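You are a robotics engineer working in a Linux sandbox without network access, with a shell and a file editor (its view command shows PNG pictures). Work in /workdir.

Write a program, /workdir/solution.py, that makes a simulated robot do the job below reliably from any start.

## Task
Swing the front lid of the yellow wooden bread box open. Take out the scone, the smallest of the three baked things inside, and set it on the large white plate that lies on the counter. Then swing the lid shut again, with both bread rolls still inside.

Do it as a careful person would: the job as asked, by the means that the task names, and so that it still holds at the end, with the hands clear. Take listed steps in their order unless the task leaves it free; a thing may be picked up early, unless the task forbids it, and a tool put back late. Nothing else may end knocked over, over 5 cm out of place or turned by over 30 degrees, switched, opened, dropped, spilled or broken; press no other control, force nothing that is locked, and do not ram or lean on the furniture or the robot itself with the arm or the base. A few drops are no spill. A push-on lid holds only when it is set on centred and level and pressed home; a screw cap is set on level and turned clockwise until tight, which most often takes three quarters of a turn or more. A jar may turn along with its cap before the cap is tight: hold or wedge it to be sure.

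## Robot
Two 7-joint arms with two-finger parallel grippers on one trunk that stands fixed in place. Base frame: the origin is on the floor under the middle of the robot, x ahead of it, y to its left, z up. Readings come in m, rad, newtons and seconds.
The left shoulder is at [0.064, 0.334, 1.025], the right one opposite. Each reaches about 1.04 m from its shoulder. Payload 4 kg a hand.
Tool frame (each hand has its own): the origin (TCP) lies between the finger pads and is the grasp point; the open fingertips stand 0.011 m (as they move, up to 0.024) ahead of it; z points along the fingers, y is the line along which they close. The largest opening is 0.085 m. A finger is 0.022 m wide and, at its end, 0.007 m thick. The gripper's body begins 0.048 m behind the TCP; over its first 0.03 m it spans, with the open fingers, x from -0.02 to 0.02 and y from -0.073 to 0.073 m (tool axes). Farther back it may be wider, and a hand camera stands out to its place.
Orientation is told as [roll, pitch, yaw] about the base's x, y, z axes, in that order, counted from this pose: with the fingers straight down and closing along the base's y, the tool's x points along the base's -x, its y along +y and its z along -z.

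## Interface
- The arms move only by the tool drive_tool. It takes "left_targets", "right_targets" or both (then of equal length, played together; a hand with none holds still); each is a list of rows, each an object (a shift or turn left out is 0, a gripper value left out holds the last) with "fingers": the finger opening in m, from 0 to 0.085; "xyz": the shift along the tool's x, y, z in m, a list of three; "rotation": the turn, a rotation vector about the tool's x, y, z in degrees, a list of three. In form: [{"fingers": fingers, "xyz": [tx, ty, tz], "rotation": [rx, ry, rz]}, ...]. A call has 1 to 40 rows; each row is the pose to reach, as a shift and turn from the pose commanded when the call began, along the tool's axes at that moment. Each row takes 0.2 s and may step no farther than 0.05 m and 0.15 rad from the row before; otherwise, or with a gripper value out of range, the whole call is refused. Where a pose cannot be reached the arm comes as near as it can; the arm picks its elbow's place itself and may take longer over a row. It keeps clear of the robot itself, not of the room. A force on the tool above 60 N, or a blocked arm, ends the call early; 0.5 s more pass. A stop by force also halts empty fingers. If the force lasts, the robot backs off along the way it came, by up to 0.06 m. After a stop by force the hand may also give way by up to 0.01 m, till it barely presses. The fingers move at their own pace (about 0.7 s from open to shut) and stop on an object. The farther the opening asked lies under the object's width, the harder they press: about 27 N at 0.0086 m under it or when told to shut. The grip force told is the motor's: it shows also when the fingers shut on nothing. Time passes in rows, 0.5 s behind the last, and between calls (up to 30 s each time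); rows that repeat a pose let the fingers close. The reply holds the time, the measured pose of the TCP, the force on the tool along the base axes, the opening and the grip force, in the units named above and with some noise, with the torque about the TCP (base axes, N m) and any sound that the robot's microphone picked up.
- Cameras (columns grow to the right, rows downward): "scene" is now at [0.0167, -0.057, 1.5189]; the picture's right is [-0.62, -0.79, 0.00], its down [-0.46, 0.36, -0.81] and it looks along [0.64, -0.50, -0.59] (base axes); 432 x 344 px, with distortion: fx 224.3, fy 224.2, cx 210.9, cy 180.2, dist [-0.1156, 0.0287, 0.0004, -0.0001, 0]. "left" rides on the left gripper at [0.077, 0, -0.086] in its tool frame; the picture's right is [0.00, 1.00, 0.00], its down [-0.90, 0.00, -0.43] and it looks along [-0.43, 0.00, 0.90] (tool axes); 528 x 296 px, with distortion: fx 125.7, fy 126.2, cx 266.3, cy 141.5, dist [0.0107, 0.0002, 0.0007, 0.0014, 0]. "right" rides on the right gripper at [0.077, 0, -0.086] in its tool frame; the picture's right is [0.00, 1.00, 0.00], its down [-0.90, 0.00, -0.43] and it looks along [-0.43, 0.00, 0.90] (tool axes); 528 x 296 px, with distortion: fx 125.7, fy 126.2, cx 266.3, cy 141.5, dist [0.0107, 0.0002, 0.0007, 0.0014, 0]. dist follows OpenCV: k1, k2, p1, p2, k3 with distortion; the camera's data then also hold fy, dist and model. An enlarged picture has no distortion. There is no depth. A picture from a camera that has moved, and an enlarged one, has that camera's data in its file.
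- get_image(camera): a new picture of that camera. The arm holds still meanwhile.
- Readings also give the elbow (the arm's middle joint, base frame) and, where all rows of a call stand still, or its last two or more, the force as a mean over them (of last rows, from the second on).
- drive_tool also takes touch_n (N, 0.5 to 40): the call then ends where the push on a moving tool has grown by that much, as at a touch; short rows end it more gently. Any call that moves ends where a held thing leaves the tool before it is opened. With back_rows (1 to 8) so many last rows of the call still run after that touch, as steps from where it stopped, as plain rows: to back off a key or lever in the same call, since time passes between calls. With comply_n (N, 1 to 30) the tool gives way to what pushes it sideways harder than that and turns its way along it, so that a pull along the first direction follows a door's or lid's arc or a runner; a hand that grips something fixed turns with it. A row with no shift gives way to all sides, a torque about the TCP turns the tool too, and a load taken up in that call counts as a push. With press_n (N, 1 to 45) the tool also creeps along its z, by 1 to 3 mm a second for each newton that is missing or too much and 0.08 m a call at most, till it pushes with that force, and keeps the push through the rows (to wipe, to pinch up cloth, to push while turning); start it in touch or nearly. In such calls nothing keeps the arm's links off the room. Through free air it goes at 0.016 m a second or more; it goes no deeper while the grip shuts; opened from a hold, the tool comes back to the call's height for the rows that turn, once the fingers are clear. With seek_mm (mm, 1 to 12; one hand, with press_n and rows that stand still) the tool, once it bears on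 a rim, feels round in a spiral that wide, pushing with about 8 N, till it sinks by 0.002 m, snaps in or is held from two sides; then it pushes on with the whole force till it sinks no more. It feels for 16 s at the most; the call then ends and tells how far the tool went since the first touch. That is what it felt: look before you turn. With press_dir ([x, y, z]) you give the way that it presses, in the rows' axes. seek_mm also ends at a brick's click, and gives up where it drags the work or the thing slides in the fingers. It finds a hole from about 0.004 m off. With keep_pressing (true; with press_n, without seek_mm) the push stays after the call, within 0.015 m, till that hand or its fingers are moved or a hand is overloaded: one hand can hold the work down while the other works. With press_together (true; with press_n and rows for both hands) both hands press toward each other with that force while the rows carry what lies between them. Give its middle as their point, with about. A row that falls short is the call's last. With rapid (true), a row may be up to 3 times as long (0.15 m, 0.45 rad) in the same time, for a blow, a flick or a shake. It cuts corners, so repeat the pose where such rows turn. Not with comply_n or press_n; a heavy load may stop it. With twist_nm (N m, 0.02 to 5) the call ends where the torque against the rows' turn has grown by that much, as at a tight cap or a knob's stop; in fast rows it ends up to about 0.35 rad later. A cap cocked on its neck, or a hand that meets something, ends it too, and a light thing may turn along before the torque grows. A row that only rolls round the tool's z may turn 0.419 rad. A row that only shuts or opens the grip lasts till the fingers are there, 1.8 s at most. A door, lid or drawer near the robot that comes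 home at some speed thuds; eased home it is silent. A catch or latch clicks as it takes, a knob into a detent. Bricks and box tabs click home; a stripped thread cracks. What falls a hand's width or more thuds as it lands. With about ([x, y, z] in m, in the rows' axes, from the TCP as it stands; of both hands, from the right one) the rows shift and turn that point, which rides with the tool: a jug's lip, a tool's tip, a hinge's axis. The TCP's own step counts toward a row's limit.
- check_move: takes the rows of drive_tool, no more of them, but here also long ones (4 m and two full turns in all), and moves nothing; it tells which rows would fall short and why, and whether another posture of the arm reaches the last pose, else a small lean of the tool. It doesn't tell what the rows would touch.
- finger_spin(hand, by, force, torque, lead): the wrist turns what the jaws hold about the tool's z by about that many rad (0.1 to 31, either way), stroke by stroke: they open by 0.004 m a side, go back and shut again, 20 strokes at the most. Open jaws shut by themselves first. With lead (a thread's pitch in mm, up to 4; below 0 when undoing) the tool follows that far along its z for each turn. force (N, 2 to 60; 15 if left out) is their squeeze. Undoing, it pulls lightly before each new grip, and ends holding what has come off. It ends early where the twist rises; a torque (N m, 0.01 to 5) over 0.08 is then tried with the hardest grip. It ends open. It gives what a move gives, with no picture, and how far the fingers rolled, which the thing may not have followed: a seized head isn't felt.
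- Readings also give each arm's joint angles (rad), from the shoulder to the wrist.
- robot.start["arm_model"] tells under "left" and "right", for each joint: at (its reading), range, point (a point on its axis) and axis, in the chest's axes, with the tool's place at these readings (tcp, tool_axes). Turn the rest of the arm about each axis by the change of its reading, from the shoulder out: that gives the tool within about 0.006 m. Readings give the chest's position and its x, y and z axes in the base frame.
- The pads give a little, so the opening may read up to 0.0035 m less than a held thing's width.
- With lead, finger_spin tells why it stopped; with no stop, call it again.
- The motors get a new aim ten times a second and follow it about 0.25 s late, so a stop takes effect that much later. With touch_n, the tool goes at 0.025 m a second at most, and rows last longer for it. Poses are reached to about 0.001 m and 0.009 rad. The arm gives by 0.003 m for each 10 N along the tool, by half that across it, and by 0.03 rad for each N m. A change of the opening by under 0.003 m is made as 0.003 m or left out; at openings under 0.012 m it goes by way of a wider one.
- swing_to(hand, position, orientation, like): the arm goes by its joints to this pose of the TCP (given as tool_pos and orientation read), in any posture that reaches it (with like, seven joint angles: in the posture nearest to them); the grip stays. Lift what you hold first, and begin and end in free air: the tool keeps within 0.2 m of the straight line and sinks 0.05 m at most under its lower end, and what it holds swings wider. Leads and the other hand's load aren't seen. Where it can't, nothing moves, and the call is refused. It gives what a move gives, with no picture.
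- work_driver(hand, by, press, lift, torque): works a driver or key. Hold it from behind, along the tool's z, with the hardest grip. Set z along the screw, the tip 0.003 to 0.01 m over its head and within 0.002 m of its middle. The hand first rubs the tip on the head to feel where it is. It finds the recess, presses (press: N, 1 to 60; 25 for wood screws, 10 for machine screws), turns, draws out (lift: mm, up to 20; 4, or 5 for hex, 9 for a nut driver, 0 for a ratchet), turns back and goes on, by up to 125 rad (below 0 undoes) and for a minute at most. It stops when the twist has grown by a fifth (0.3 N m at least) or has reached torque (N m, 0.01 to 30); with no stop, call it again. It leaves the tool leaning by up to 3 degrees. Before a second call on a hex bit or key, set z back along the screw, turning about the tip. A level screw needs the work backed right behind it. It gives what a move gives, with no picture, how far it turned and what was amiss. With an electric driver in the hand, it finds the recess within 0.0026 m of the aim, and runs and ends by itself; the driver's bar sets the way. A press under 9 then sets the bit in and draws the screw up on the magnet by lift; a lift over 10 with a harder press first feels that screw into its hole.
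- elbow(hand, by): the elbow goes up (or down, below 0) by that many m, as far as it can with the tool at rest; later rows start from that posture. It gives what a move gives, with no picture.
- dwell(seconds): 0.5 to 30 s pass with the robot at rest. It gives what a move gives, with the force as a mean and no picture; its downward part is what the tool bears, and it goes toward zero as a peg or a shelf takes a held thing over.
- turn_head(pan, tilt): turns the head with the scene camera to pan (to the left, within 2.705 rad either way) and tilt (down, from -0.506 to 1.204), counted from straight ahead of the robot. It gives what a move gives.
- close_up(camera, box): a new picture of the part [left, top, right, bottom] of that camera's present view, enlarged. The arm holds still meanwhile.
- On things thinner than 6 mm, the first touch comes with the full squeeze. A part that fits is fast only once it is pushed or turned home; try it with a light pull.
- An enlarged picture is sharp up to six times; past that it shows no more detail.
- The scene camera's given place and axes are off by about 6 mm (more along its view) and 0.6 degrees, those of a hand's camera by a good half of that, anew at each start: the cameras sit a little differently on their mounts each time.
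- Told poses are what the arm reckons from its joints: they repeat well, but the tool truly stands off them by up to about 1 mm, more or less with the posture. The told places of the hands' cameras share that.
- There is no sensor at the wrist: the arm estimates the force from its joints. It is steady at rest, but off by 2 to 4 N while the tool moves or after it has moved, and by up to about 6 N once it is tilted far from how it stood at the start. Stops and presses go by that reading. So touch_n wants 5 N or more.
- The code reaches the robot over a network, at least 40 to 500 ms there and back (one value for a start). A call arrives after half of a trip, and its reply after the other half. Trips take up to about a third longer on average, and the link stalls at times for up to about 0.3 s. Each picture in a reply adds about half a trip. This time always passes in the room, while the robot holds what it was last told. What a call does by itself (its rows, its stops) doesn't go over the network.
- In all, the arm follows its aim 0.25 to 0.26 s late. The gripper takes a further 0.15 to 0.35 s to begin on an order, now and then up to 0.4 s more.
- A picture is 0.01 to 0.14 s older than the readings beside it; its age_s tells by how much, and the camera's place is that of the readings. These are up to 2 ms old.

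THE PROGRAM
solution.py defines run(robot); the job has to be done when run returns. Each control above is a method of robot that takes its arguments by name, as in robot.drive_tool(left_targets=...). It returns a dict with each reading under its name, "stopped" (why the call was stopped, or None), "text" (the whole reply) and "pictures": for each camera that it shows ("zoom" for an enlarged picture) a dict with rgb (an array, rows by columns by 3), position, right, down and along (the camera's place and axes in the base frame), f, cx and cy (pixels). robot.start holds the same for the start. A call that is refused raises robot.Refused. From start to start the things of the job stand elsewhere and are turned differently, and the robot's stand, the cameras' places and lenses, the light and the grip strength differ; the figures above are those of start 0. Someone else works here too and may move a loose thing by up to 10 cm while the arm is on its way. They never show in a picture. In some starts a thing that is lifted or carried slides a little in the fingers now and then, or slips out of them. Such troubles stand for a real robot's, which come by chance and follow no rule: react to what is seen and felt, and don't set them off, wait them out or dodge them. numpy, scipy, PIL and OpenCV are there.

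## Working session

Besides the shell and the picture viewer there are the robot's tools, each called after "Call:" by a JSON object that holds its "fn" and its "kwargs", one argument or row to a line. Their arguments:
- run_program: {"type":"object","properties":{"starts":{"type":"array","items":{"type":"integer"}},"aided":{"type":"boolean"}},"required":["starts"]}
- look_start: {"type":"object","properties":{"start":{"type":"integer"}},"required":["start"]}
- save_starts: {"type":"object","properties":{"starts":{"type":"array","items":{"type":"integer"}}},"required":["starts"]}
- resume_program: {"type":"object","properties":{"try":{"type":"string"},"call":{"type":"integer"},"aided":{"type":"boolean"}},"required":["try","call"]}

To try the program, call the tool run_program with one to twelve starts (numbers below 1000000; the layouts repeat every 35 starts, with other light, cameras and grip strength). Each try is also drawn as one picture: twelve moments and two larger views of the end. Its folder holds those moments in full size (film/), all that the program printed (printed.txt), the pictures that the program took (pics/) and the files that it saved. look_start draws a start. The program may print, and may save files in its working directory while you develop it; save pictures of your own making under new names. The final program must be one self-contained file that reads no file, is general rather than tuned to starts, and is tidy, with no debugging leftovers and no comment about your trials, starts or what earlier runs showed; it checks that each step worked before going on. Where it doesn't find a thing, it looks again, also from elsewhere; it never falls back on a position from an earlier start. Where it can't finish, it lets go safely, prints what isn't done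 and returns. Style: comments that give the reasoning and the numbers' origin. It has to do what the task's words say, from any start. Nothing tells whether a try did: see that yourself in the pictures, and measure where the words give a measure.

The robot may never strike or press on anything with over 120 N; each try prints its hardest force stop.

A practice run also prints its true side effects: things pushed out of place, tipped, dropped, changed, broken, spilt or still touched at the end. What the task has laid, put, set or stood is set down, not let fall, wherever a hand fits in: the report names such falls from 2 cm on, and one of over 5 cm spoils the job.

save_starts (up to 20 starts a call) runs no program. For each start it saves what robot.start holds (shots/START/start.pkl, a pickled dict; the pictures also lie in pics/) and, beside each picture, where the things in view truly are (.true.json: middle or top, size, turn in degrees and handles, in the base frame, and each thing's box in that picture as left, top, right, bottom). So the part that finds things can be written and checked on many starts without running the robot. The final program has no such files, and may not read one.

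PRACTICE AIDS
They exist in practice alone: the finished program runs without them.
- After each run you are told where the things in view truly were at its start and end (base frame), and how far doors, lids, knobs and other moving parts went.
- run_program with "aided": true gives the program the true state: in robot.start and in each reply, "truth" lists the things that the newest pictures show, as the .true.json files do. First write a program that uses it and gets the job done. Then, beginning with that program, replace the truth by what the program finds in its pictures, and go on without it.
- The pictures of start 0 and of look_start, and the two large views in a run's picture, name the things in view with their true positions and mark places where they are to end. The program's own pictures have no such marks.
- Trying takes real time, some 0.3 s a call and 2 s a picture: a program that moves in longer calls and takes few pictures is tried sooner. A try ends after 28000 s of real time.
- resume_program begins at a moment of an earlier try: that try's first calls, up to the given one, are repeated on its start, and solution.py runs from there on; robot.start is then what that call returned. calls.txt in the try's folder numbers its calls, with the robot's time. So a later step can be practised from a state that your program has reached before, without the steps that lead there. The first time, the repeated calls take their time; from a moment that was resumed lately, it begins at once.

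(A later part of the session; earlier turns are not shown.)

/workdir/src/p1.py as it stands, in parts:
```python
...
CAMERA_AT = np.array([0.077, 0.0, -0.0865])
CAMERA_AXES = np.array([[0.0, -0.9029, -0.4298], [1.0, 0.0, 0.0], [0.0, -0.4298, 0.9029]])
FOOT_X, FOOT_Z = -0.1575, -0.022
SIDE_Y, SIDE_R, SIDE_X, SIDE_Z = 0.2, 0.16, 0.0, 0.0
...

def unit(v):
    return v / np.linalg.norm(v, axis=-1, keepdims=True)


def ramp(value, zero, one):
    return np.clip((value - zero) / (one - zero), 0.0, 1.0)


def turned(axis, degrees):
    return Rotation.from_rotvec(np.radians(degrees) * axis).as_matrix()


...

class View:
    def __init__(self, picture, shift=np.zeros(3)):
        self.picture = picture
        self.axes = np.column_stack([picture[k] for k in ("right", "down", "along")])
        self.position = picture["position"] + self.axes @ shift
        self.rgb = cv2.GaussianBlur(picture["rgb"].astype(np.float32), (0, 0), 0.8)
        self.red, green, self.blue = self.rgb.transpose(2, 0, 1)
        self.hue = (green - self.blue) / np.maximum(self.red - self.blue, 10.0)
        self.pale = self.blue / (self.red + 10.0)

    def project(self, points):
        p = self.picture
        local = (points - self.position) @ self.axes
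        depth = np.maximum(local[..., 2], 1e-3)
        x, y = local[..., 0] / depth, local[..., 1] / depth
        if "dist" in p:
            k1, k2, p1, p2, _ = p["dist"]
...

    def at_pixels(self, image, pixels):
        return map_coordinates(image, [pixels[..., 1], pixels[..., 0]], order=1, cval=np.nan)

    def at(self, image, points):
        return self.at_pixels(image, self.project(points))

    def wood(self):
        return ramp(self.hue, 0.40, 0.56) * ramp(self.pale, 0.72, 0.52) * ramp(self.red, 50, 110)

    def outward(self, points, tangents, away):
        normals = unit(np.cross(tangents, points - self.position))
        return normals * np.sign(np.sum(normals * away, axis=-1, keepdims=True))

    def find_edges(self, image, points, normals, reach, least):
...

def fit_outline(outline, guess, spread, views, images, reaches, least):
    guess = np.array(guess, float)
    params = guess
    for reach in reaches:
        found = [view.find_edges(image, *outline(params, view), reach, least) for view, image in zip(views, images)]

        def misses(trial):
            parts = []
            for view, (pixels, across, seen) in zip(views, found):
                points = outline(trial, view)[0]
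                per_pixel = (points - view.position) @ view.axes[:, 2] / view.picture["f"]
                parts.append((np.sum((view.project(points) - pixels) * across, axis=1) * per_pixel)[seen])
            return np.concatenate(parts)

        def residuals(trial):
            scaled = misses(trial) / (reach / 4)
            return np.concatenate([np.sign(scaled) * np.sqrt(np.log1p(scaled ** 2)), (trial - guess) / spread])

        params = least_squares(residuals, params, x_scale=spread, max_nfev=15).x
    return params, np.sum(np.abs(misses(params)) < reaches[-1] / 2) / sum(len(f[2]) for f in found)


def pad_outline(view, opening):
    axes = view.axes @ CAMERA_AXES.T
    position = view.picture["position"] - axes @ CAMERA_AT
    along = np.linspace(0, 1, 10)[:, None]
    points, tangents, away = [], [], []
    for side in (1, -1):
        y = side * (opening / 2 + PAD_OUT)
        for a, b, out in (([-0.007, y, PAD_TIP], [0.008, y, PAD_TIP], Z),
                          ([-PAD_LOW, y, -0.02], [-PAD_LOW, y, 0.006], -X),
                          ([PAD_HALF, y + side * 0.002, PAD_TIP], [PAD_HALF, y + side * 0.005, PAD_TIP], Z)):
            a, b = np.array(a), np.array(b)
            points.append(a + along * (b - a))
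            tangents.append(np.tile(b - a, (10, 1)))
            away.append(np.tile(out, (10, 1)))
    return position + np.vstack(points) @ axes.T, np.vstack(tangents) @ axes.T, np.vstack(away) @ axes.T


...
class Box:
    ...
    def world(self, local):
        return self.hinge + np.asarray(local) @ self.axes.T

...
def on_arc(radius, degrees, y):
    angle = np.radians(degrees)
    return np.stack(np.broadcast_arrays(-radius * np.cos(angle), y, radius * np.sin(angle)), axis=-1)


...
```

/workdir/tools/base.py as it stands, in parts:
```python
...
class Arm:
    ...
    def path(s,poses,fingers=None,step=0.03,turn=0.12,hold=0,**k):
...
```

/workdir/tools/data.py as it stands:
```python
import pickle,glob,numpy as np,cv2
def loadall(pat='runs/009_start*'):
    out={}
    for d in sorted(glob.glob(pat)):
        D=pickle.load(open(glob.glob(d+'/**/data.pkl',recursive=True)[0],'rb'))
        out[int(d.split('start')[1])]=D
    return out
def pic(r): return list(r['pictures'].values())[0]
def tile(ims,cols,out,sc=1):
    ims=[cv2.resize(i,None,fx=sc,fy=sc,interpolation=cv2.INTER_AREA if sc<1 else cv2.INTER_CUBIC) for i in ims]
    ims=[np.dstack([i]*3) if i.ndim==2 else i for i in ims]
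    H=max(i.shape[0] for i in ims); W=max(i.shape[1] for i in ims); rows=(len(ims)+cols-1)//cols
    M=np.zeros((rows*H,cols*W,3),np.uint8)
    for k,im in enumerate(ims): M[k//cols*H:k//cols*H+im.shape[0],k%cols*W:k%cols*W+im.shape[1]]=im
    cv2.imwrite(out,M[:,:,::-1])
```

```bash
cd /workdir; python3 - <<'E'
s=open('/workdir/src/p1.py').read()
a=s.index('class View:'); b=s.index('        self.rgb =')
s=s[:a]+'''class View:
    def __init__(self, picture, mount=np.zeros(6)):
        self.picture = picture
        told = np.column_stack([picture[k] for k in ("right", "down", "along")])
        self.axes = told @ Rotation.from_rotvec(mount[3:]).as_matrix()
        self.position = picture["position"] + told @ mount[:3]
        self.tool_axes = told @ CAMERA_AXES.T
        self.tool = picture["position"] - self.tool_axes @ CAMERA_AT
'''+s[b:]
s=s.replace('''    def at_pixels(''','''    def remounted(self, points, mount):
        local = ((points - self.position) @ self.axes - mount[:3]) @ Rotation.from_rotvec(mount[3:]).as_matrix()
        return self.position + local @ self.axes.T

    def at_pixels(''')
a=s.index('def fit_outline'); b=s.index('def pad_outline')
s=s[:a]+'''def fit_outlines(sights, guess, spread, reaches):
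    guess = np.array(guess, float)
    params = guess
    for reach in reaches:
        found = [view.find_edges(image, *outline(params, view), reach, least) for view, image, least, outline in sights]

        def misses(trial):
            parts = []
            for (view, _, _, outline), (pixels, across, seen) in zip(sights, found):
                points = outline(trial, view)[0]
                per_pixel = (points - view.position) @ view.axes[:, 2] / view.picture["f"]
                parts.append((np.sum((view.project(points) - pixels) * across, axis=1) * per_pixel)[seen])
            return np.concatenate(parts)

        def residuals(trial):
            scaled = misses(trial) / (reach / 4)
            return np.concatenate([np.sign(scaled) * np.sqrt(np.log1p(scaled ** 2)), (trial - guess) / spread])

        params = least_squares(residuals, params, x_scale=spread, max_nfev=15).x
    return params, np.sum(np.abs(misses(params)) < reaches[-1] / 2) / sum(len(f[2]) for f in found)


'''+s[b:]
open('/workdir/src/p1.py','w').write(s)
E
cat > tools/ba.py <<'E'
# offline bundle adjustment of the box's and pads' outline over all recorded starts
import sys; sys.path[:0]=['tools','src']
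from data import *
from p1 import *
import p1
np.set_printoptions(precision=2,suppress=True,linewidth=160)
A=loadall()
def T(r,n): return [t for t in r['truth'] if t['name']==n][0]
ang=np.linspace(-2,68,24); kn=np.linspace(-2,68,8)
def boxpts(m):
    foot=np.array([-0.1575+m[0],0,-0.022+m[1]])+np.linspace(-.18,.18,36)[:,None]*Y
    r=0.16+np.interp(ang,kn,m[3:11])
    P=np.vstack([foot]+[on_arc(r,ang,sd*(0.2+m[2])) for sd in(1,-1)])
    Tn=np.vstack([np.tile(Y,(36,1))]+[on_arc(1.,ang+90,0.)]*2)
    aw=np.vstack([np.tile(-X-Z,(36,1)),np.tile(Y,(24,1)),np.tile(-Y,(24,1))])
    return P,Tn,aw
def padpts(m):
    al=np.linspace(0,1,10)[:,None];P=[];Tn=[];aw=[]
    for sd in(1,-1):
        y=sd*(0.0426)
        for a,b,o in (([-.007,y,.011+m[11]],[.008,y,.011+m[11]],Z),([-.011+m[12],y,-.02],[-.011+m[12],y,.006],-X),([.011+m[13],y+sd*.002,.011],[.011+m[13],y+sd*.005,.011],Z)):
            a,b=np.array(a),np.array(b);P.append(a+al*(b-a));Tn.append(np.tile(b-a,(10,1)));aw.append(np.tile(o,(10,1)))
    return np.vstack(P),np.vstack(Tn),np.vstack(aw)
S=list(A); NM=14
x=np.zeros(NM+10*len(S)); spread=np.r_[np.full(NM,0.01),np.tile([.003]*3+[.005]*3+[.0012]*3+[0.1],len(S))]
sights=[]
for k,s in enumerate(S):
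    D=A[s]; o=np.array(T(D['ready'],'bread box lid')['pivot'])
    def bo(x,v,k=k,o=o):
        c=x[NM+10*k:NM+10*k+10]; b=Box([*(o+c[6:9]),c[9]]); P,Tn,aw=boxpts(x); P=v.remounted(b.world(P),c[:6]); return P,v.outward(P,Tn,aw)
    def po(x,v,k=k):
        c=x[NM+10*k:NM+10*k+10]; P,Tn,aw=padpts(x); P=v.remounted(v.tool+P@v.tool_axes.T,c[:6]); return P,v.outward(P,Tn@v.tool_axes.T,aw@v.tool_axes.T)
    for n in ['ready','farz','near','in']:
        v=View(pic(D[n])); sights.append((v,v.wood(),0.08,bo))
    v=View(pic(D['farz'])); sights.append((v,-np.sqrt(v.red+10),0.4,po))
    # coarse start for the camera
    P,N=po(x,v); st=np.arange(-.01,.0101,.001); sh=np.stack(np.meshgrid(st,st,st),-1).reshape(-1,3); mv=P-(sh@v.axes.T)[:,None]; dk=sights[-1][1]
    x[NM+10*k:NM+10*k+3]=sh[np.minimum(np.nan_to_num(v.at(dk,mv-.001*N)-v.at(dk,mv+.001*N)),4).mean(1).argmax()]
for reach in (0.01,0.005,0.003,0.002):
    found=[v.find_edges(im,*ol(x,v),reach if le<0.1 else 0.002,le) for v,im,le,ol in sights]
    def miss(x):
        out=[]
        for (v,_,_,ol),(px,ac,seen) in zip(sights,found):
            P=ol(x,v)[0]; pp=(P-v.position)@v.axes[:,2]/v.picture['f']
            out.append((np.sum((v.project(P)-px)*ac,1)*pp)*seen)
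        return out
    def res(x):
        sc=np.concatenate(miss(x))/(reach/4); return np.r_[np.sign(sc)*np.sqrt(np.log1p(sc**2)),x/spread*2]
    x=least_squares(res,x,x_scale=spread,max_nfev=12).x
print('model',x[:NM]*1000)
for k,s in enumerate(S):
    c=x[NM+10*k:NM+10*k+10]; print(s,c[:3]*1000,np.degrees(c[3:6]),c[6:9]*1000,round(c[9],2))
M=miss(x)
for j,n in enumerate(['ready','farz','near','in','pad']):
    m=np.array(M[j::5])*1000; print(n,np.median(np.abs(m[m!=0])).round(2),np.median(m,0)[::3].round(1))
E
time python3 tools/ba.py
```

```text
model [ 1.35  1.47 -0.87 -0.67 -1.   -0.44 -0.64 -0.78 -1.12 -1.57 -1.55 -2.57 -0.05 -4.93]
0 [ 0.76 -1.28  1.8 ] [-0.18 -0.09 -0.18] [-0.33 -1.22  0.44] 0.05
1 [1.86 4.49 2.01] [-0.16  0.34 -0.08] [-0.92  0.66 -0.24] 0.05
12 [-0.42  0.5   5.12] [-0.03 -0.47 -0.03] [ 0.45 -0.24 -0.81] 0.1
22 [1.43 1.54 2.33] [-0.07  0.3   0.49] [-0.63  0.72 -1.05] -0.02
24 [ 0.5   4.48 -0.32] [-0.42  0.13  0.04] [ 0.08  0.89 -3.15] 0.06
5 [ 0.85 -0.32  6.1 ] [-0.13  0.16 -0.1 ] [-0.65 -0.23 -0.37] -0.02
8 [-2.05  2.46  2.56] [-0.37 -0.06 -0.18] [ 0.94 -2.42  1.43] -0.16
9 [ 1.34  5.13 -5.01] [-0.08  0.38 -0.02] [1.08 3.92 3.91] -0.0
ready 0.52 [-0.3 -0.3 -0.  -0.1 -0.1  0.3 -0.2 -0.  -0.   0.2  0.2 -0.2 -0.4  0.1  0.2  1.3  0.3  1.2  0.  -0.5  0.9 -0.1 -0.1 -0.7 -0.3 -0.2 -0.5 -0.2]
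farz 0.27 [-0.   0.5  0.6  0.1 -0.  -0.3 -0.2 -0.1  0.1  0.   0.1 -0.  -0.2  0.1  0.4 -0.8 -0.2 -0.4 -0.3  0.3  0.2  0.   0.  -0.5  0.2  0.4  0.  -0.1]
near 0.35 [-0.4 -0.1  0.7  1.1  0.8 -0.1  0.2  1.  -0.  -0.2 -0.1 -0.1  0.2  0.9  0.1 -1.2  0.6  0.   0.   0.   0.  -0.2  0.1 -0.4  0.2  0.6 -0.3  0. ]
in 0.3 [-0.1 -0.1  0.   0.4 -0.1 -0.3 -0.4 -0.1 -0.  -0.1  0.  -0.   0.1  0.7 -0.8 -0.1  0.3 -0.7 -0.2 -0.8 -0.  -0.1 -0.1 -0.8  0.1  0.5 -0.3 -0.2]
pad 0.09 [ 0.  -0.  -0.   0.3  0.  -0.  -0.  -0.1 -0.1  0.1  0.  -0.  -0.   0.2 -0.  -0.   0.  -0.  -0.1  0. ]
real	0m39.307s
user	0m44.471s
sys	0m0.373s
```

```bash
cd /workdir; python3 - <<'E'
import sys; sys.path[:0]=['tools','src']
from data import *
from p1 import *
A=loadall()
C={0:[0.76,-1.28,1.8,-0.18,-0.09,-0.18],22:[1.43,1.54,2.33,-0.07,0.3,0.49],9:[1.34,5.13,-5.01,-0.08,0.38,-0.02]}
ims=[]
for s,c in C.items():
    v=View(pic(A[s]['farz']),np.r_[np.array(c[:3])/1000,np.radians(c[3:])])
    for sd in (-1,1):
        cpx=v.project(v.tool+v.tool_axes@np.array([0,sd*0.045,-0.002])).astype(int)
        x0,y0=cpx[0]-35,min(cpx[1]-35,296-70); im=(255*(v.picture['rgb'][y0:y0+70,x0:x0+70]/255.)**0.55).astype(np.uint8)
        im=cv2.resize(im,None,fx=6,fy=6,interpolation=cv2.INTER_CUBIC)
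        def L(a,b,col):
            u=(v.project(v.tool+np.array([a,b])@v.tool_axes.T)-[x0,y0]+0.5)*6
            cv2.line(im,tuple(u[0].astype(int)),tuple(u[1].astype(int)),col,1)
        y=sd*0.0426;y2=sd*0.0491
        L([-.011,y,.011],[.011,y,.011],(0,255,0));L([-.011,y,.011],[-.011,y,-.026],(0,255,0));L([.011,y,.011],[.011,y,-.026],(0,255,0));L([.011,y,.011],[.011,y2,.011],(0,255,0));L([.011,y2,.011],[.011,y2,-.026],(0,255,0))
        ims.append(im)
tile(ims,4,'view/a.png',0.9)
E
```

```text
(no output)
```

View /workdir/view/a.png

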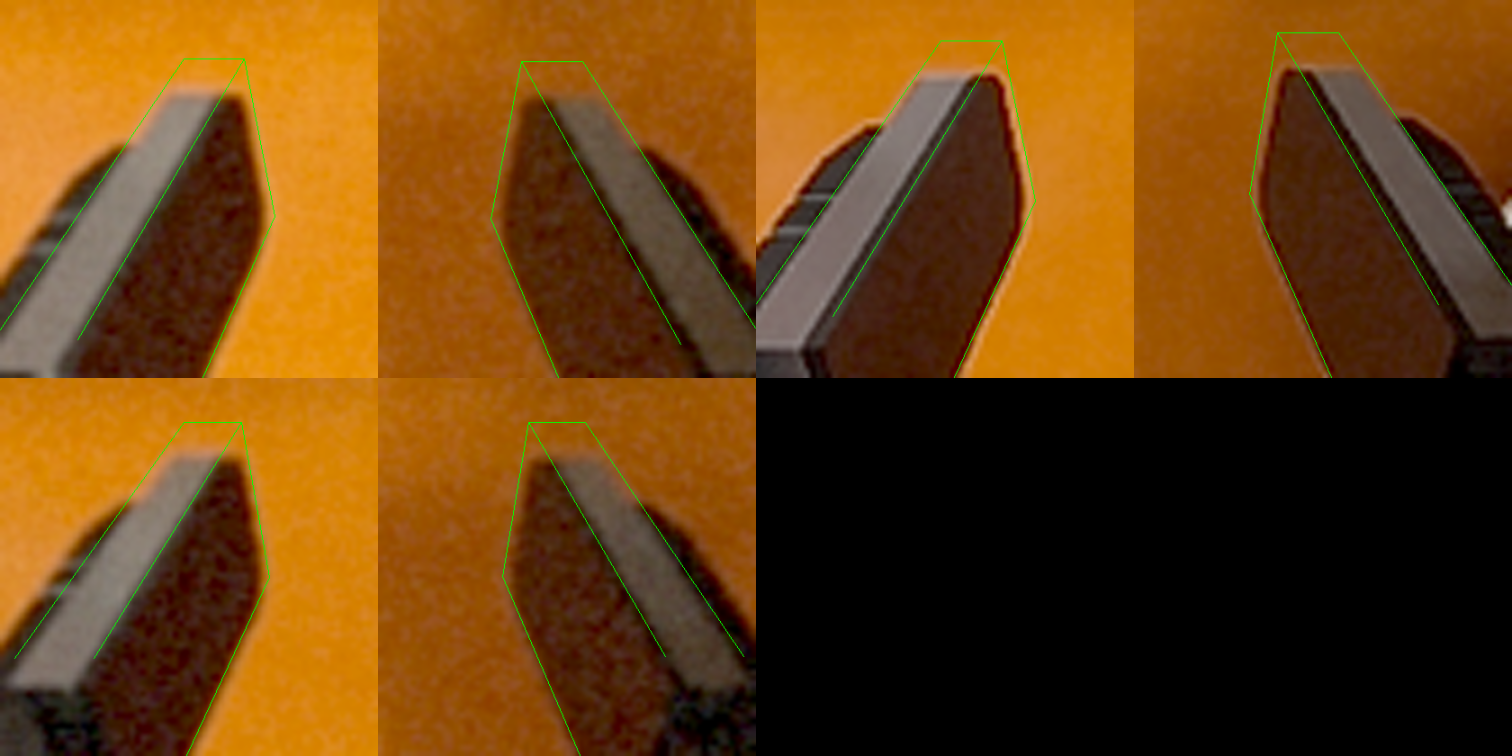

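```bash
cd /workdir; python3 - <<'E'
s=open('/workdir/src/p1.py').read()
s=s[:s.index('def pad_outline')]
a=s.index('FOOT_X, FOOT_Z ='); b=s.index('def unit')
s=s[:a]+'''FOOT_X, FOOT_Z = -0.1562, -0.0205
SIDE_Y, SIDE_R = 0.1991, 0.1591
COUNTER_Z, FLOOR_Z = -0.022, -0.002
LID_R, FIRST_GROOVE, GROOVE_STEP = 0.151, 10.3, 8.1
PAD_TIP, PAD_LOW, PAD_TOP = 0.0084, -0.011, 0.0061
WIDE = 0.085
PLATE_R, PLATE_RIM = 0.115, 0.022


'''+s[b:]
s=s.replace('''    def outward(''','''    def hand(self):
        return -np.sqrt(np.maximum(self.red - np.minimum(self.blue, 90), 0) + 10)

    def crust(self):
        return ramp(self.pale, 0.03, 0.35) * ramp(self.pale, 0.80, 0.62) * ramp(self.red, 50, 110)

    def china(self):
        return ramp(self.pale, 0.30, 0.62) * ramp(self.red, 50, 100)

    def counter(self):
        return ramp(self.hue, 0.54, 0.46) * ramp(self.pale, 0.50, 0.30) * ramp(self.red, 30, 60)

    def outward(''')
s+='''def pad_outline(view, mount):
    points, tangents, away = [], [], []
    for side in (1, -1):
        y = side * WIDE / 2
        for start, end, out in (([-0.007, y, PAD_TIP], [0.005, y, PAD_TIP], Z),
                                ([PAD_LOW, y, -0.02], [PAD_LOW, y, 0.003], -X),
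                                ([PAD_TOP, y + side * 0.002, 0.011], [PAD_TOP, y + side * 0.007, 0.011], Z)):
            points.append(np.linspace(start, end, 10))
            tangents.append(np.tile(np.subtract(end, start), (10, 1)))
            away.append(np.tile(out, (10, 1)))
    points, tangents, away = (np.vstack(part) @ view.tool_axes.T for part in (points, tangents, away))
    points = view.remounted(view.tool + points, mount)
    return points, view.outward(points, tangents, away)


def rough_mount(view):
    points, normals = pad_outline(view, np.zeros(6))
    steps = np.arange(-0.012, 0.0121, 0.001)
    shifts = np.stack(np.meshgrid(steps, steps, steps), axis=-1).reshape(-1, 3)
    moved = points - (shifts @ view.axes.T)[:, None]
    dark = view.hand()
    contrast = np.nan_to_num(view.at(dark, moved - 0.001 * normals) - view.at(dark, moved + 0.001 * normals))
    return np.concatenate([shifts[np.minimum(contrast, 4).mean(axis=1).argmax()], np.zeros(3)])


class Box:
    def __init__(self, params):
        self.params = np.array(params, float)
        self.hinge, self.yaw = self.params[:3], self.params[3]
        self.axes = turned(Z, self.yaw)
        self.counter = self.hinge[2] + COUNTER_Z
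        self.floor = self.hinge[2] + FLOOR_Z

    def world(self, local):
        return self.hinge + np.asarray(local) @ self.axes.T

    def local(self, points):
        return (points - self.hinge) @ self.axes


def on_arc(radius, degrees, y):
    angle = np.radians(degrees)
    return np.stack(np.broadcast_arrays(-radius * np.cos(angle), y, radius * np.sin(angle)), axis=-1)


def box_outline(view, params, mount=np.zeros(6)):
    box = Box(params)
    angles = np.linspace(-2, 60, 24)
    foot = np.linspace([FOOT_X, -0.18, FOOT_Z], [FOOT_X, 0.18, FOOT_Z], 36)
    points = np.vstack([foot, on_arc(SIDE_R, angles, SIDE_Y), on_arc(SIDE_R, angles, -SIDE_Y)])
    tangents = np.vstack([np.tile(Y, (36, 1))] + [on_arc(1.0, angles + 90, 0.0)] * 2)
    away = np.vstack([np.tile(-X - Z, (36, 1)), np.tile(Y, (24, 1)), np.tile(-Y, (24, 1))])
    points = view.remounted(box.world(points), mount)
    return points, view.outward(points, tangents @ box.axes.T, away @ box.axes.T)


BOX_SPREAD = [0.03, 0.03, 0.03, 5.0]


def refine_box(box, view, reaches):
    params, share = fit_outlines([(view, view.wood(), 0.08, box_outline)], box.params, np.array(BOX_SPREAD), reaches)
    return Box(params), share


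def search_box(view):
    wood = cv2.GaussianBlur(view.wood(), (0, 0), 1.5)
    angles = np.linspace(0, 60, 5)
    inner = np.vstack([on_arc(LID_R, angles, y) for y in np.linspace(-0.18, 0.18, 5)])
    outer = [np.linspace([FOOT_X - 0.02, -0.19, FOOT_Z], [FOOT_X - 0.02, 0.19, FOOT_Z], 5),
             on_arc(SIDE_R, angles, SIDE_Y + 0.025), on_arc(SIDE_R, angles, -SIDE_Y - 0.025)]
    grid = np.meshgrid(np.arange(0.7, 1.16, 0.02), np.arange(-0.8, 0.2, 0.015), np.arange(0.78, 1.08, 0.02))
    hinges = np.stack(grid, axis=-1).reshape(-1, 1, 3)
    found = []
    for yaw in range(-30, 31, 10):
        def woodenness(points, unseen):
            return np.nan_to_num(view.at(wood, hinges + points @ turned(Z, yaw).T), nan=unseen).mean(axis=1)
        score = woodenness(inner, 0) - np.mean([woodenness(points, 0.5) for points in outer], axis=0)
        for index in np.argsort(-score)[:2]:
            if score[index] > 0.6:
                found.append(refine_box(Box([*hinges[index, 0], yaw]), view, (0.03, 0.015, 0.008)))
    box, share = max(found, key=lambda fit: fit[1], default=(None, 0))
    return box if share > 0.6 else None


def calibrate(box, box_pictures, pad_picture):
    pads = View(pad_picture)
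    mount = rough_mount(pads)
    box = refine_box(box, View(pad_picture, mount), (0.02, 0.01, 0.005))[0]
    sights = [(pads, pads.hand(), 0.4, lambda view, p: pad_outline(view, p[4:]))]
    for view in map(View, box_pictures):
        sights.append((view, view.wood(), 0.08, lambda view, p: box_outline(view, p[:4], p[4:])))
    spread = np.array(BOX_SPREAD + [0.003] * 3 + [0.0025] * 3)
    params, share = fit_outlines(sights, np.concatenate([box.params, mount]), spread, (0.004, 0.003, 0.002))
    return Box(params[:4]), params[4:], share


def lid_profile(box, view):
    angles = np.arange(-6, 72, 0.1)
    across = np.concatenate([np.linspace(0.025, 0.16, 30), -np.linspace(0.025, 0.16, 30)])
    light = np.log(view.at(view.red, box.world(on_arc(LID_R, angles[:, None], across))) + 20)
    groove = np.nan_to_num(np.minimum(np.roll(light, 12, axis=0), np.roll(light, -12, axis=0)) - light)
    return angles, np.maximum(groove, 0).mean(axis=1), np.nan_to_num(light).mean(axis=1)


def bun_outline(view, params, ground):
    x, y, radius, height = params
    centre = np.array([x, y, ground + height / 2])
    distance = np.linalg.norm(centre - view.position)
    sight = (centre - view.position) / distance
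    side = unit(np.cross(sight, Z))
    turn = np.linspace(0, 2 * np.pi, 48, endpoint=False)[:, None]
    around = np.cos(turn) * side + np.sin(turn) * np.cross(side, sight)
    extent = np.full((48, 1), radius)
    for _ in range(3):
        lean = np.minimum(extent / distance, 0.9)
        normals = around * np.sqrt(1 - lean ** 2) - sight * lean
        flat, up = np.linalg.norm(normals[:, :2], axis=1, keepdims=True) + 1e-9, np.abs(normals[:, 2:]) + 1e-9
        extent = ((abs(radius) * flat) ** BLUNT + (abs(height) / 2 * up) ** BLUNT) ** (1 / BLUNT)
    level = normals * [1, 1, 0] / flat * abs(radius) * (abs(radius) * flat / extent) ** (BLUNT - 1)
    rise = Z * np.sign(normals[:, 2:]) * abs(height) / 2 * (abs(height) / 2 * up / extent) ** (BLUNT - 1)
    return centre + level + rise, normals


BLUNT = 1.5


def fit_bun(view, guess, ground, on_china=False):
    image = view.red - 2 * view.blue if on_china else view.blue + 0.6 * view.red
    params, share = fit_outlines([(view, image, 2.0, lambda v, p: bun_outline(v, p, ground))],
                                 guess, np.array([0.02, 0.02, 0.008, 0.004]), (0.014, 0.008, 0.005))
    return params, share


def search_buns(view, places, ground, on_china=False, most=6):
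    crust = view.crust()
    centres = np.column_stack([places, np.full(len(places), ground + 0.025)])
    sight = unit(centres - view.position)
    side = unit(np.cross(sight, Z))
    turn = np.linspace(0, 2 * np.pi, 12, endpoint=False)[:, None, None]
    around = np.cos(turn) * side + np.sin(turn) * np.cross(side, sight)
    inner = np.mean([view.at(crust, centres + r * around) for r in (0.008, 0.016, 0.022)], axis=(0, 1))
    score = np.nan_to_num(inner - np.nan_to_num(view.at(crust, centres + 0.05 * around), nan=0.3).mean(axis=0))
    found = []
    for _ in range(most):
        best = score.argmax()
        if score[best] < 0.15:
            break
        params, share = fit_bun(view, [*places[best], 0.038, 0.05], ground, on_china)
        found.append((params, share, score[best]))
        score[np.linalg.norm(places - places[best], axis=1) < 0.06] = 0
    return found
'''
s=s.replace("*outline(params, view)","*outline(view, params)").replace("outline(trial, view)","outline(view, trial)")
open('/workdir/src/p1.py','w').write(s)
E
cat > tools/cal.py <<'E'
import sys,time; sys.path[:0]=['tools','src']
from data import *
from p1 import *
np.set_printoptions(precision=1,suppress=True,linewidth=160)
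A=loadall()
def T(r,n): return [t for t in r['truth'] if t['name']==n][0]
def draw(v,P,col=(0,255,0),im=None):
    im=v.picture['rgb'].copy() if im is None else im
    for u in v.project(P): cv2.circle(im,tuple((u*16).round().astype(int)),10,col,-1,cv2.LINE_AA,4)
    return im
if __name__=='__main__':
  ims=[];C={}
  for s,D in A.items():
    o=np.array(T(D['ready'],'bread box lid')['pivot']); t=time.time()
    b0=search_box(View(pic(D['ready']))); t1=time.time()
    b,m,q=calibrate(b0,[pic(D[n]) for n in ('ready','farz','near')],pic(D['farz'])); C[s]=(b,m)
    print(s,(b0.hinge-o)*1000,round(b0.yaw,1),'|',(b.hinge-o)*1000,round(b.yaw,2),m[:3]*1000,np.degrees(m[3:]).round(2).tolist(),round(q,2),round(t1-t,1),round(time.time()-t1,1))
    g=np.stack(np.meshgrid(np.arange(-.13,.05,.005),np.arange(-.155,.156,.005),[0]),-1).reshape(-1,3); pl=b.world(g)[:,:2]
    sc=np.array(T(D['in'],'scone')['centre'])+b.hinge-o
    for n in ('inz','in2z'):
        v=View(pic(D[n]),m); f=search_buns(v,pl,b.floor); im=None
        print('    ',n,' '.join(f"{(p-[sc[0],sc[1],0,0])*1000}{q:.2f},{k:.2f}" for p,q,k in f))
        for p,q,k in f: im=draw(v,bun_outline(v,p,b.floor)[0],im=im)
        ims.append(im)
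  pickle.dump(C,open('tools/C.pkl','wb'))
  tile(ims[:8],4,'view/a.png',0.8)
E
python3 tools/cal.py
```

```text
0 [-3.8 -3.9  3. ] -1.9 | [-0.2 -2.2  0.3] 0.15 [ 0.2 -1.2  1.9] [-0.14, 0.14, -0.29] 0.88 1.2 0.5
     inz [  -8.7 -105.4   38.2   46.5]0.85,0.94 [  -5.4 -219.1   44.    45.2]0.96,0.87 [-6.4 -2.3 34.  45. ]0.71,0.85 [  -4.3 -110.3   44.3   43.1]0.98,0.41 [  34.2 -230.6   37.1   39.3]0.60,0.40 [-11.4  14.5  19.8  47.1]0.75,0.31
     in2z [ -12.9 -111.1   35.3   48.9]0.85,0.91 [-8.1 -1.2 31.3 44.7]0.79,0.81 [  21.8 -130.5   29.7   43.1]0.40,0.22 [-47.5 -81.1  52.1  56.6]0.40,0.18
1 [1.8 4.5 6.4] -0.3 | [-1.   0.9 -0.1] 0.09 [1.9 4.7 2.1] [-0.12, 0.3, -0.11] 0.86 1.1 0.5
     inz [  -5.3 -110.8   43.9   43.3]0.92,0.94 [-7.9 -2.7 34.2 49.2]0.73,0.91 [  -7.2 -219.3   43.6   44.8]0.98,0.79 [  -7.9 -111.1   42.    45.2]0.71,0.46 [   9.8 -218.    30.1   44.6]0.77,0.38 [19.  20.4 26.1 36.1]0.69,0.36
     in2z [  -5.  -109.1   43.9   41.8]0.88,0.89 [-9.5 -2.4 31.7 49.6]0.73,0.87 [-49.9 -99.7  42.2  58. ]0.35,0.21 [  20.9 -125.6   22.5   46.6]0.54,0.19
12 [-2.2 -6.6  4.7] 0.0 | [ 0.6 -1.  -0.5] 0.53 [-1.1  0.9  5.4] [0.11, -0.23, -0.36] 0.85 1.2 0.5
     inz [-10.6  -3.3  33.4  49.9]0.77,0.92 [  -5.1 -110.1   44.4   43.8]0.92,0.90 [  -4.7 -218.7   44.2   45.8]0.94,0.65 [ -66.9 -109.2   37.4   51.4]0.27,0.36 [  30.5 -106.5   32.9   42.7]0.54,0.32 [  24.3 -229.9   41.7   39.6]0.65,0.29
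     in2z [-9.8 -0.9 31.5 54. ]0.88,0.86 [ -16.2 -112.4   31.3   52. ]0.85,0.80 [-51.3 -88.2  43.3  60.2]0.35,0.32 [  34.3 -138.9   32.9   54.2]0.33,0.15
22 [0.8 7.6 1.1] 0.6 | [-0.7  1.6 -1.2] -0.1 [1.9 1.7 2.5] [-0.07, 0.11, 0.54] 0.86 1.1 0.5
     inz [  -5.4 -111.9   44.4   43. ]0.92,0.98 [-8.2 -3.8 33.6 49.7]0.75,0.97 [  -8.9 -219.3   43.4   45.5]0.92,0.86 [-7.8 -3.5 33.8 49.5]0.75,0.42 [  19.1 -228.9   38.9   41.2]0.71,0.38 [  -5.4 -112.    44.3   43.3]0.94,0.37
     in2z [-10.4  -3.5  31.4  52.1]0.83,0.98 [ -15.  -112.9   34.6   48.1]0.83,0.94 [  50.3 -136.5   46.3   49.8]0.21,0.21
24 [ 6.6  0.4 -0.1] -1.5 | [ 0.3  1.6 -4. ] 0.2 [0.8 4.5 0.4] [-0.48, 0.01, -0.02] 0.84 1.2 0.6
     inz [  -5.7 -111.1   44.3   42.7]0.92,0.98 [-10.2  -4.2  33.   50.1]0.83,0.90 [  -7.8 -218.8   43.7   45.4]0.94,0.80 [  -8.5 -218.6   43.5   45.9]0.94,0.38 [-52.8 -19.4  27.3  51.1]0.44,0.34 [  33.8 -113.6   34.1   38.1]0.65,0.32
     in2z [ -15.5 -113.7   31.9   50.9]0.81,0.96 [-8.1 -2.2 31.9 51.3]0.77,0.93 [-45.8 -97.5  39.5  57.8]0.42,0.33 [24.5 -5.5 21.7 40.5]0.62,0.21 [  17.5 -131.1   26.    43.5]0.52,0.18
5 [-3.4  1.   6.6] -0.5 | [-0.7  0.1 -0.8] -0.07 [ 1.  -0.3  6.5] [-0.17, 0.11, -0.11] 0.89 1.1 0.5
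     inz [  -8.3 -107.6   39.7   45.8]0.75,0.97 [  -7.2 -219.4   43.5   44.9]0.98,0.92 [-7.5 -2.7 34.1 49.5]0.75,0.89 [  -5.8 -111.2   44.    43.5]0.98,0.40 [-75.7 -19.8  40.6  44.9]0.42,0.34 [  35.7 -223.4   35.7   46.7]0.33,0.32
     in2z [  -5.1 -109.4   43.7   43.2]0.81,0.94 [-8.7 -2.6 31.5 46.6]0.75,0.93 [  38.6 -128.3   30.7   49. ]0.31,0.20
8 [ 4.1 -6.4  6.1] -1.0 | [ 1.1 -3.3  1.8] -0.26 [-2.1  2.5  2.5] [-0.32, 0.04, -0.12] 0.89 1.2 0.6
     inz [  -6.1 -110.7   44.1   43.7]0.96,0.96 [-7.6 -2.2 34.1 49.4]0.73,0.94 [  -8.1 -218.8   43.7   44.9]0.94,0.88 [-4.4 -0.  35.  47.9]0.73,0.42 [  11.7 -218.1   31.5   44.4]0.69,0.41 [  29.4 -102.5   31.2   37.2]0.71,0.35
     in2z [-10.1  -0.8  31.3  53.2]0.81,0.93 [  -6.  -107.9   43.7   43.4]0.83,0.92 [  19.1 -126.1   23.2   44.8]0.69,0.20 [-49.1 -90.4  42.4  55.2]0.33,0.20
9 [6.4 2.3 4.5] -0.2 | [ 8.7 -4.9 -5.3] -0.08 [ 1.7  4.7 -5.4] [-0.21, 0.23, 0.03] 0.62 1.2 0.7
     inz [ 4.8 13.9 36.2 52.4]0.71,0.92 [   5.5 -101.6   46.7   46.7]1.00,0.87 [   3.2 -215.9   46.3   48.1]0.96,0.71 [  2.  -96.7  40.5  50.3]0.88,0.57 [   3.  -215.8   46.3   48.2]0.94,0.48 [ 2.6 19.6 32.3 51.2]0.67,0.36
     in2z [-4.4  7.  34.2 50.4]0.77,0.86 [  -5.7 -107.3   43.2   47.8]0.85,0.84 [-57.  -84.1  37.   53.9]0.40,0.30 [  48.  -133.2   34.2   50.3]0.35,0.26
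```

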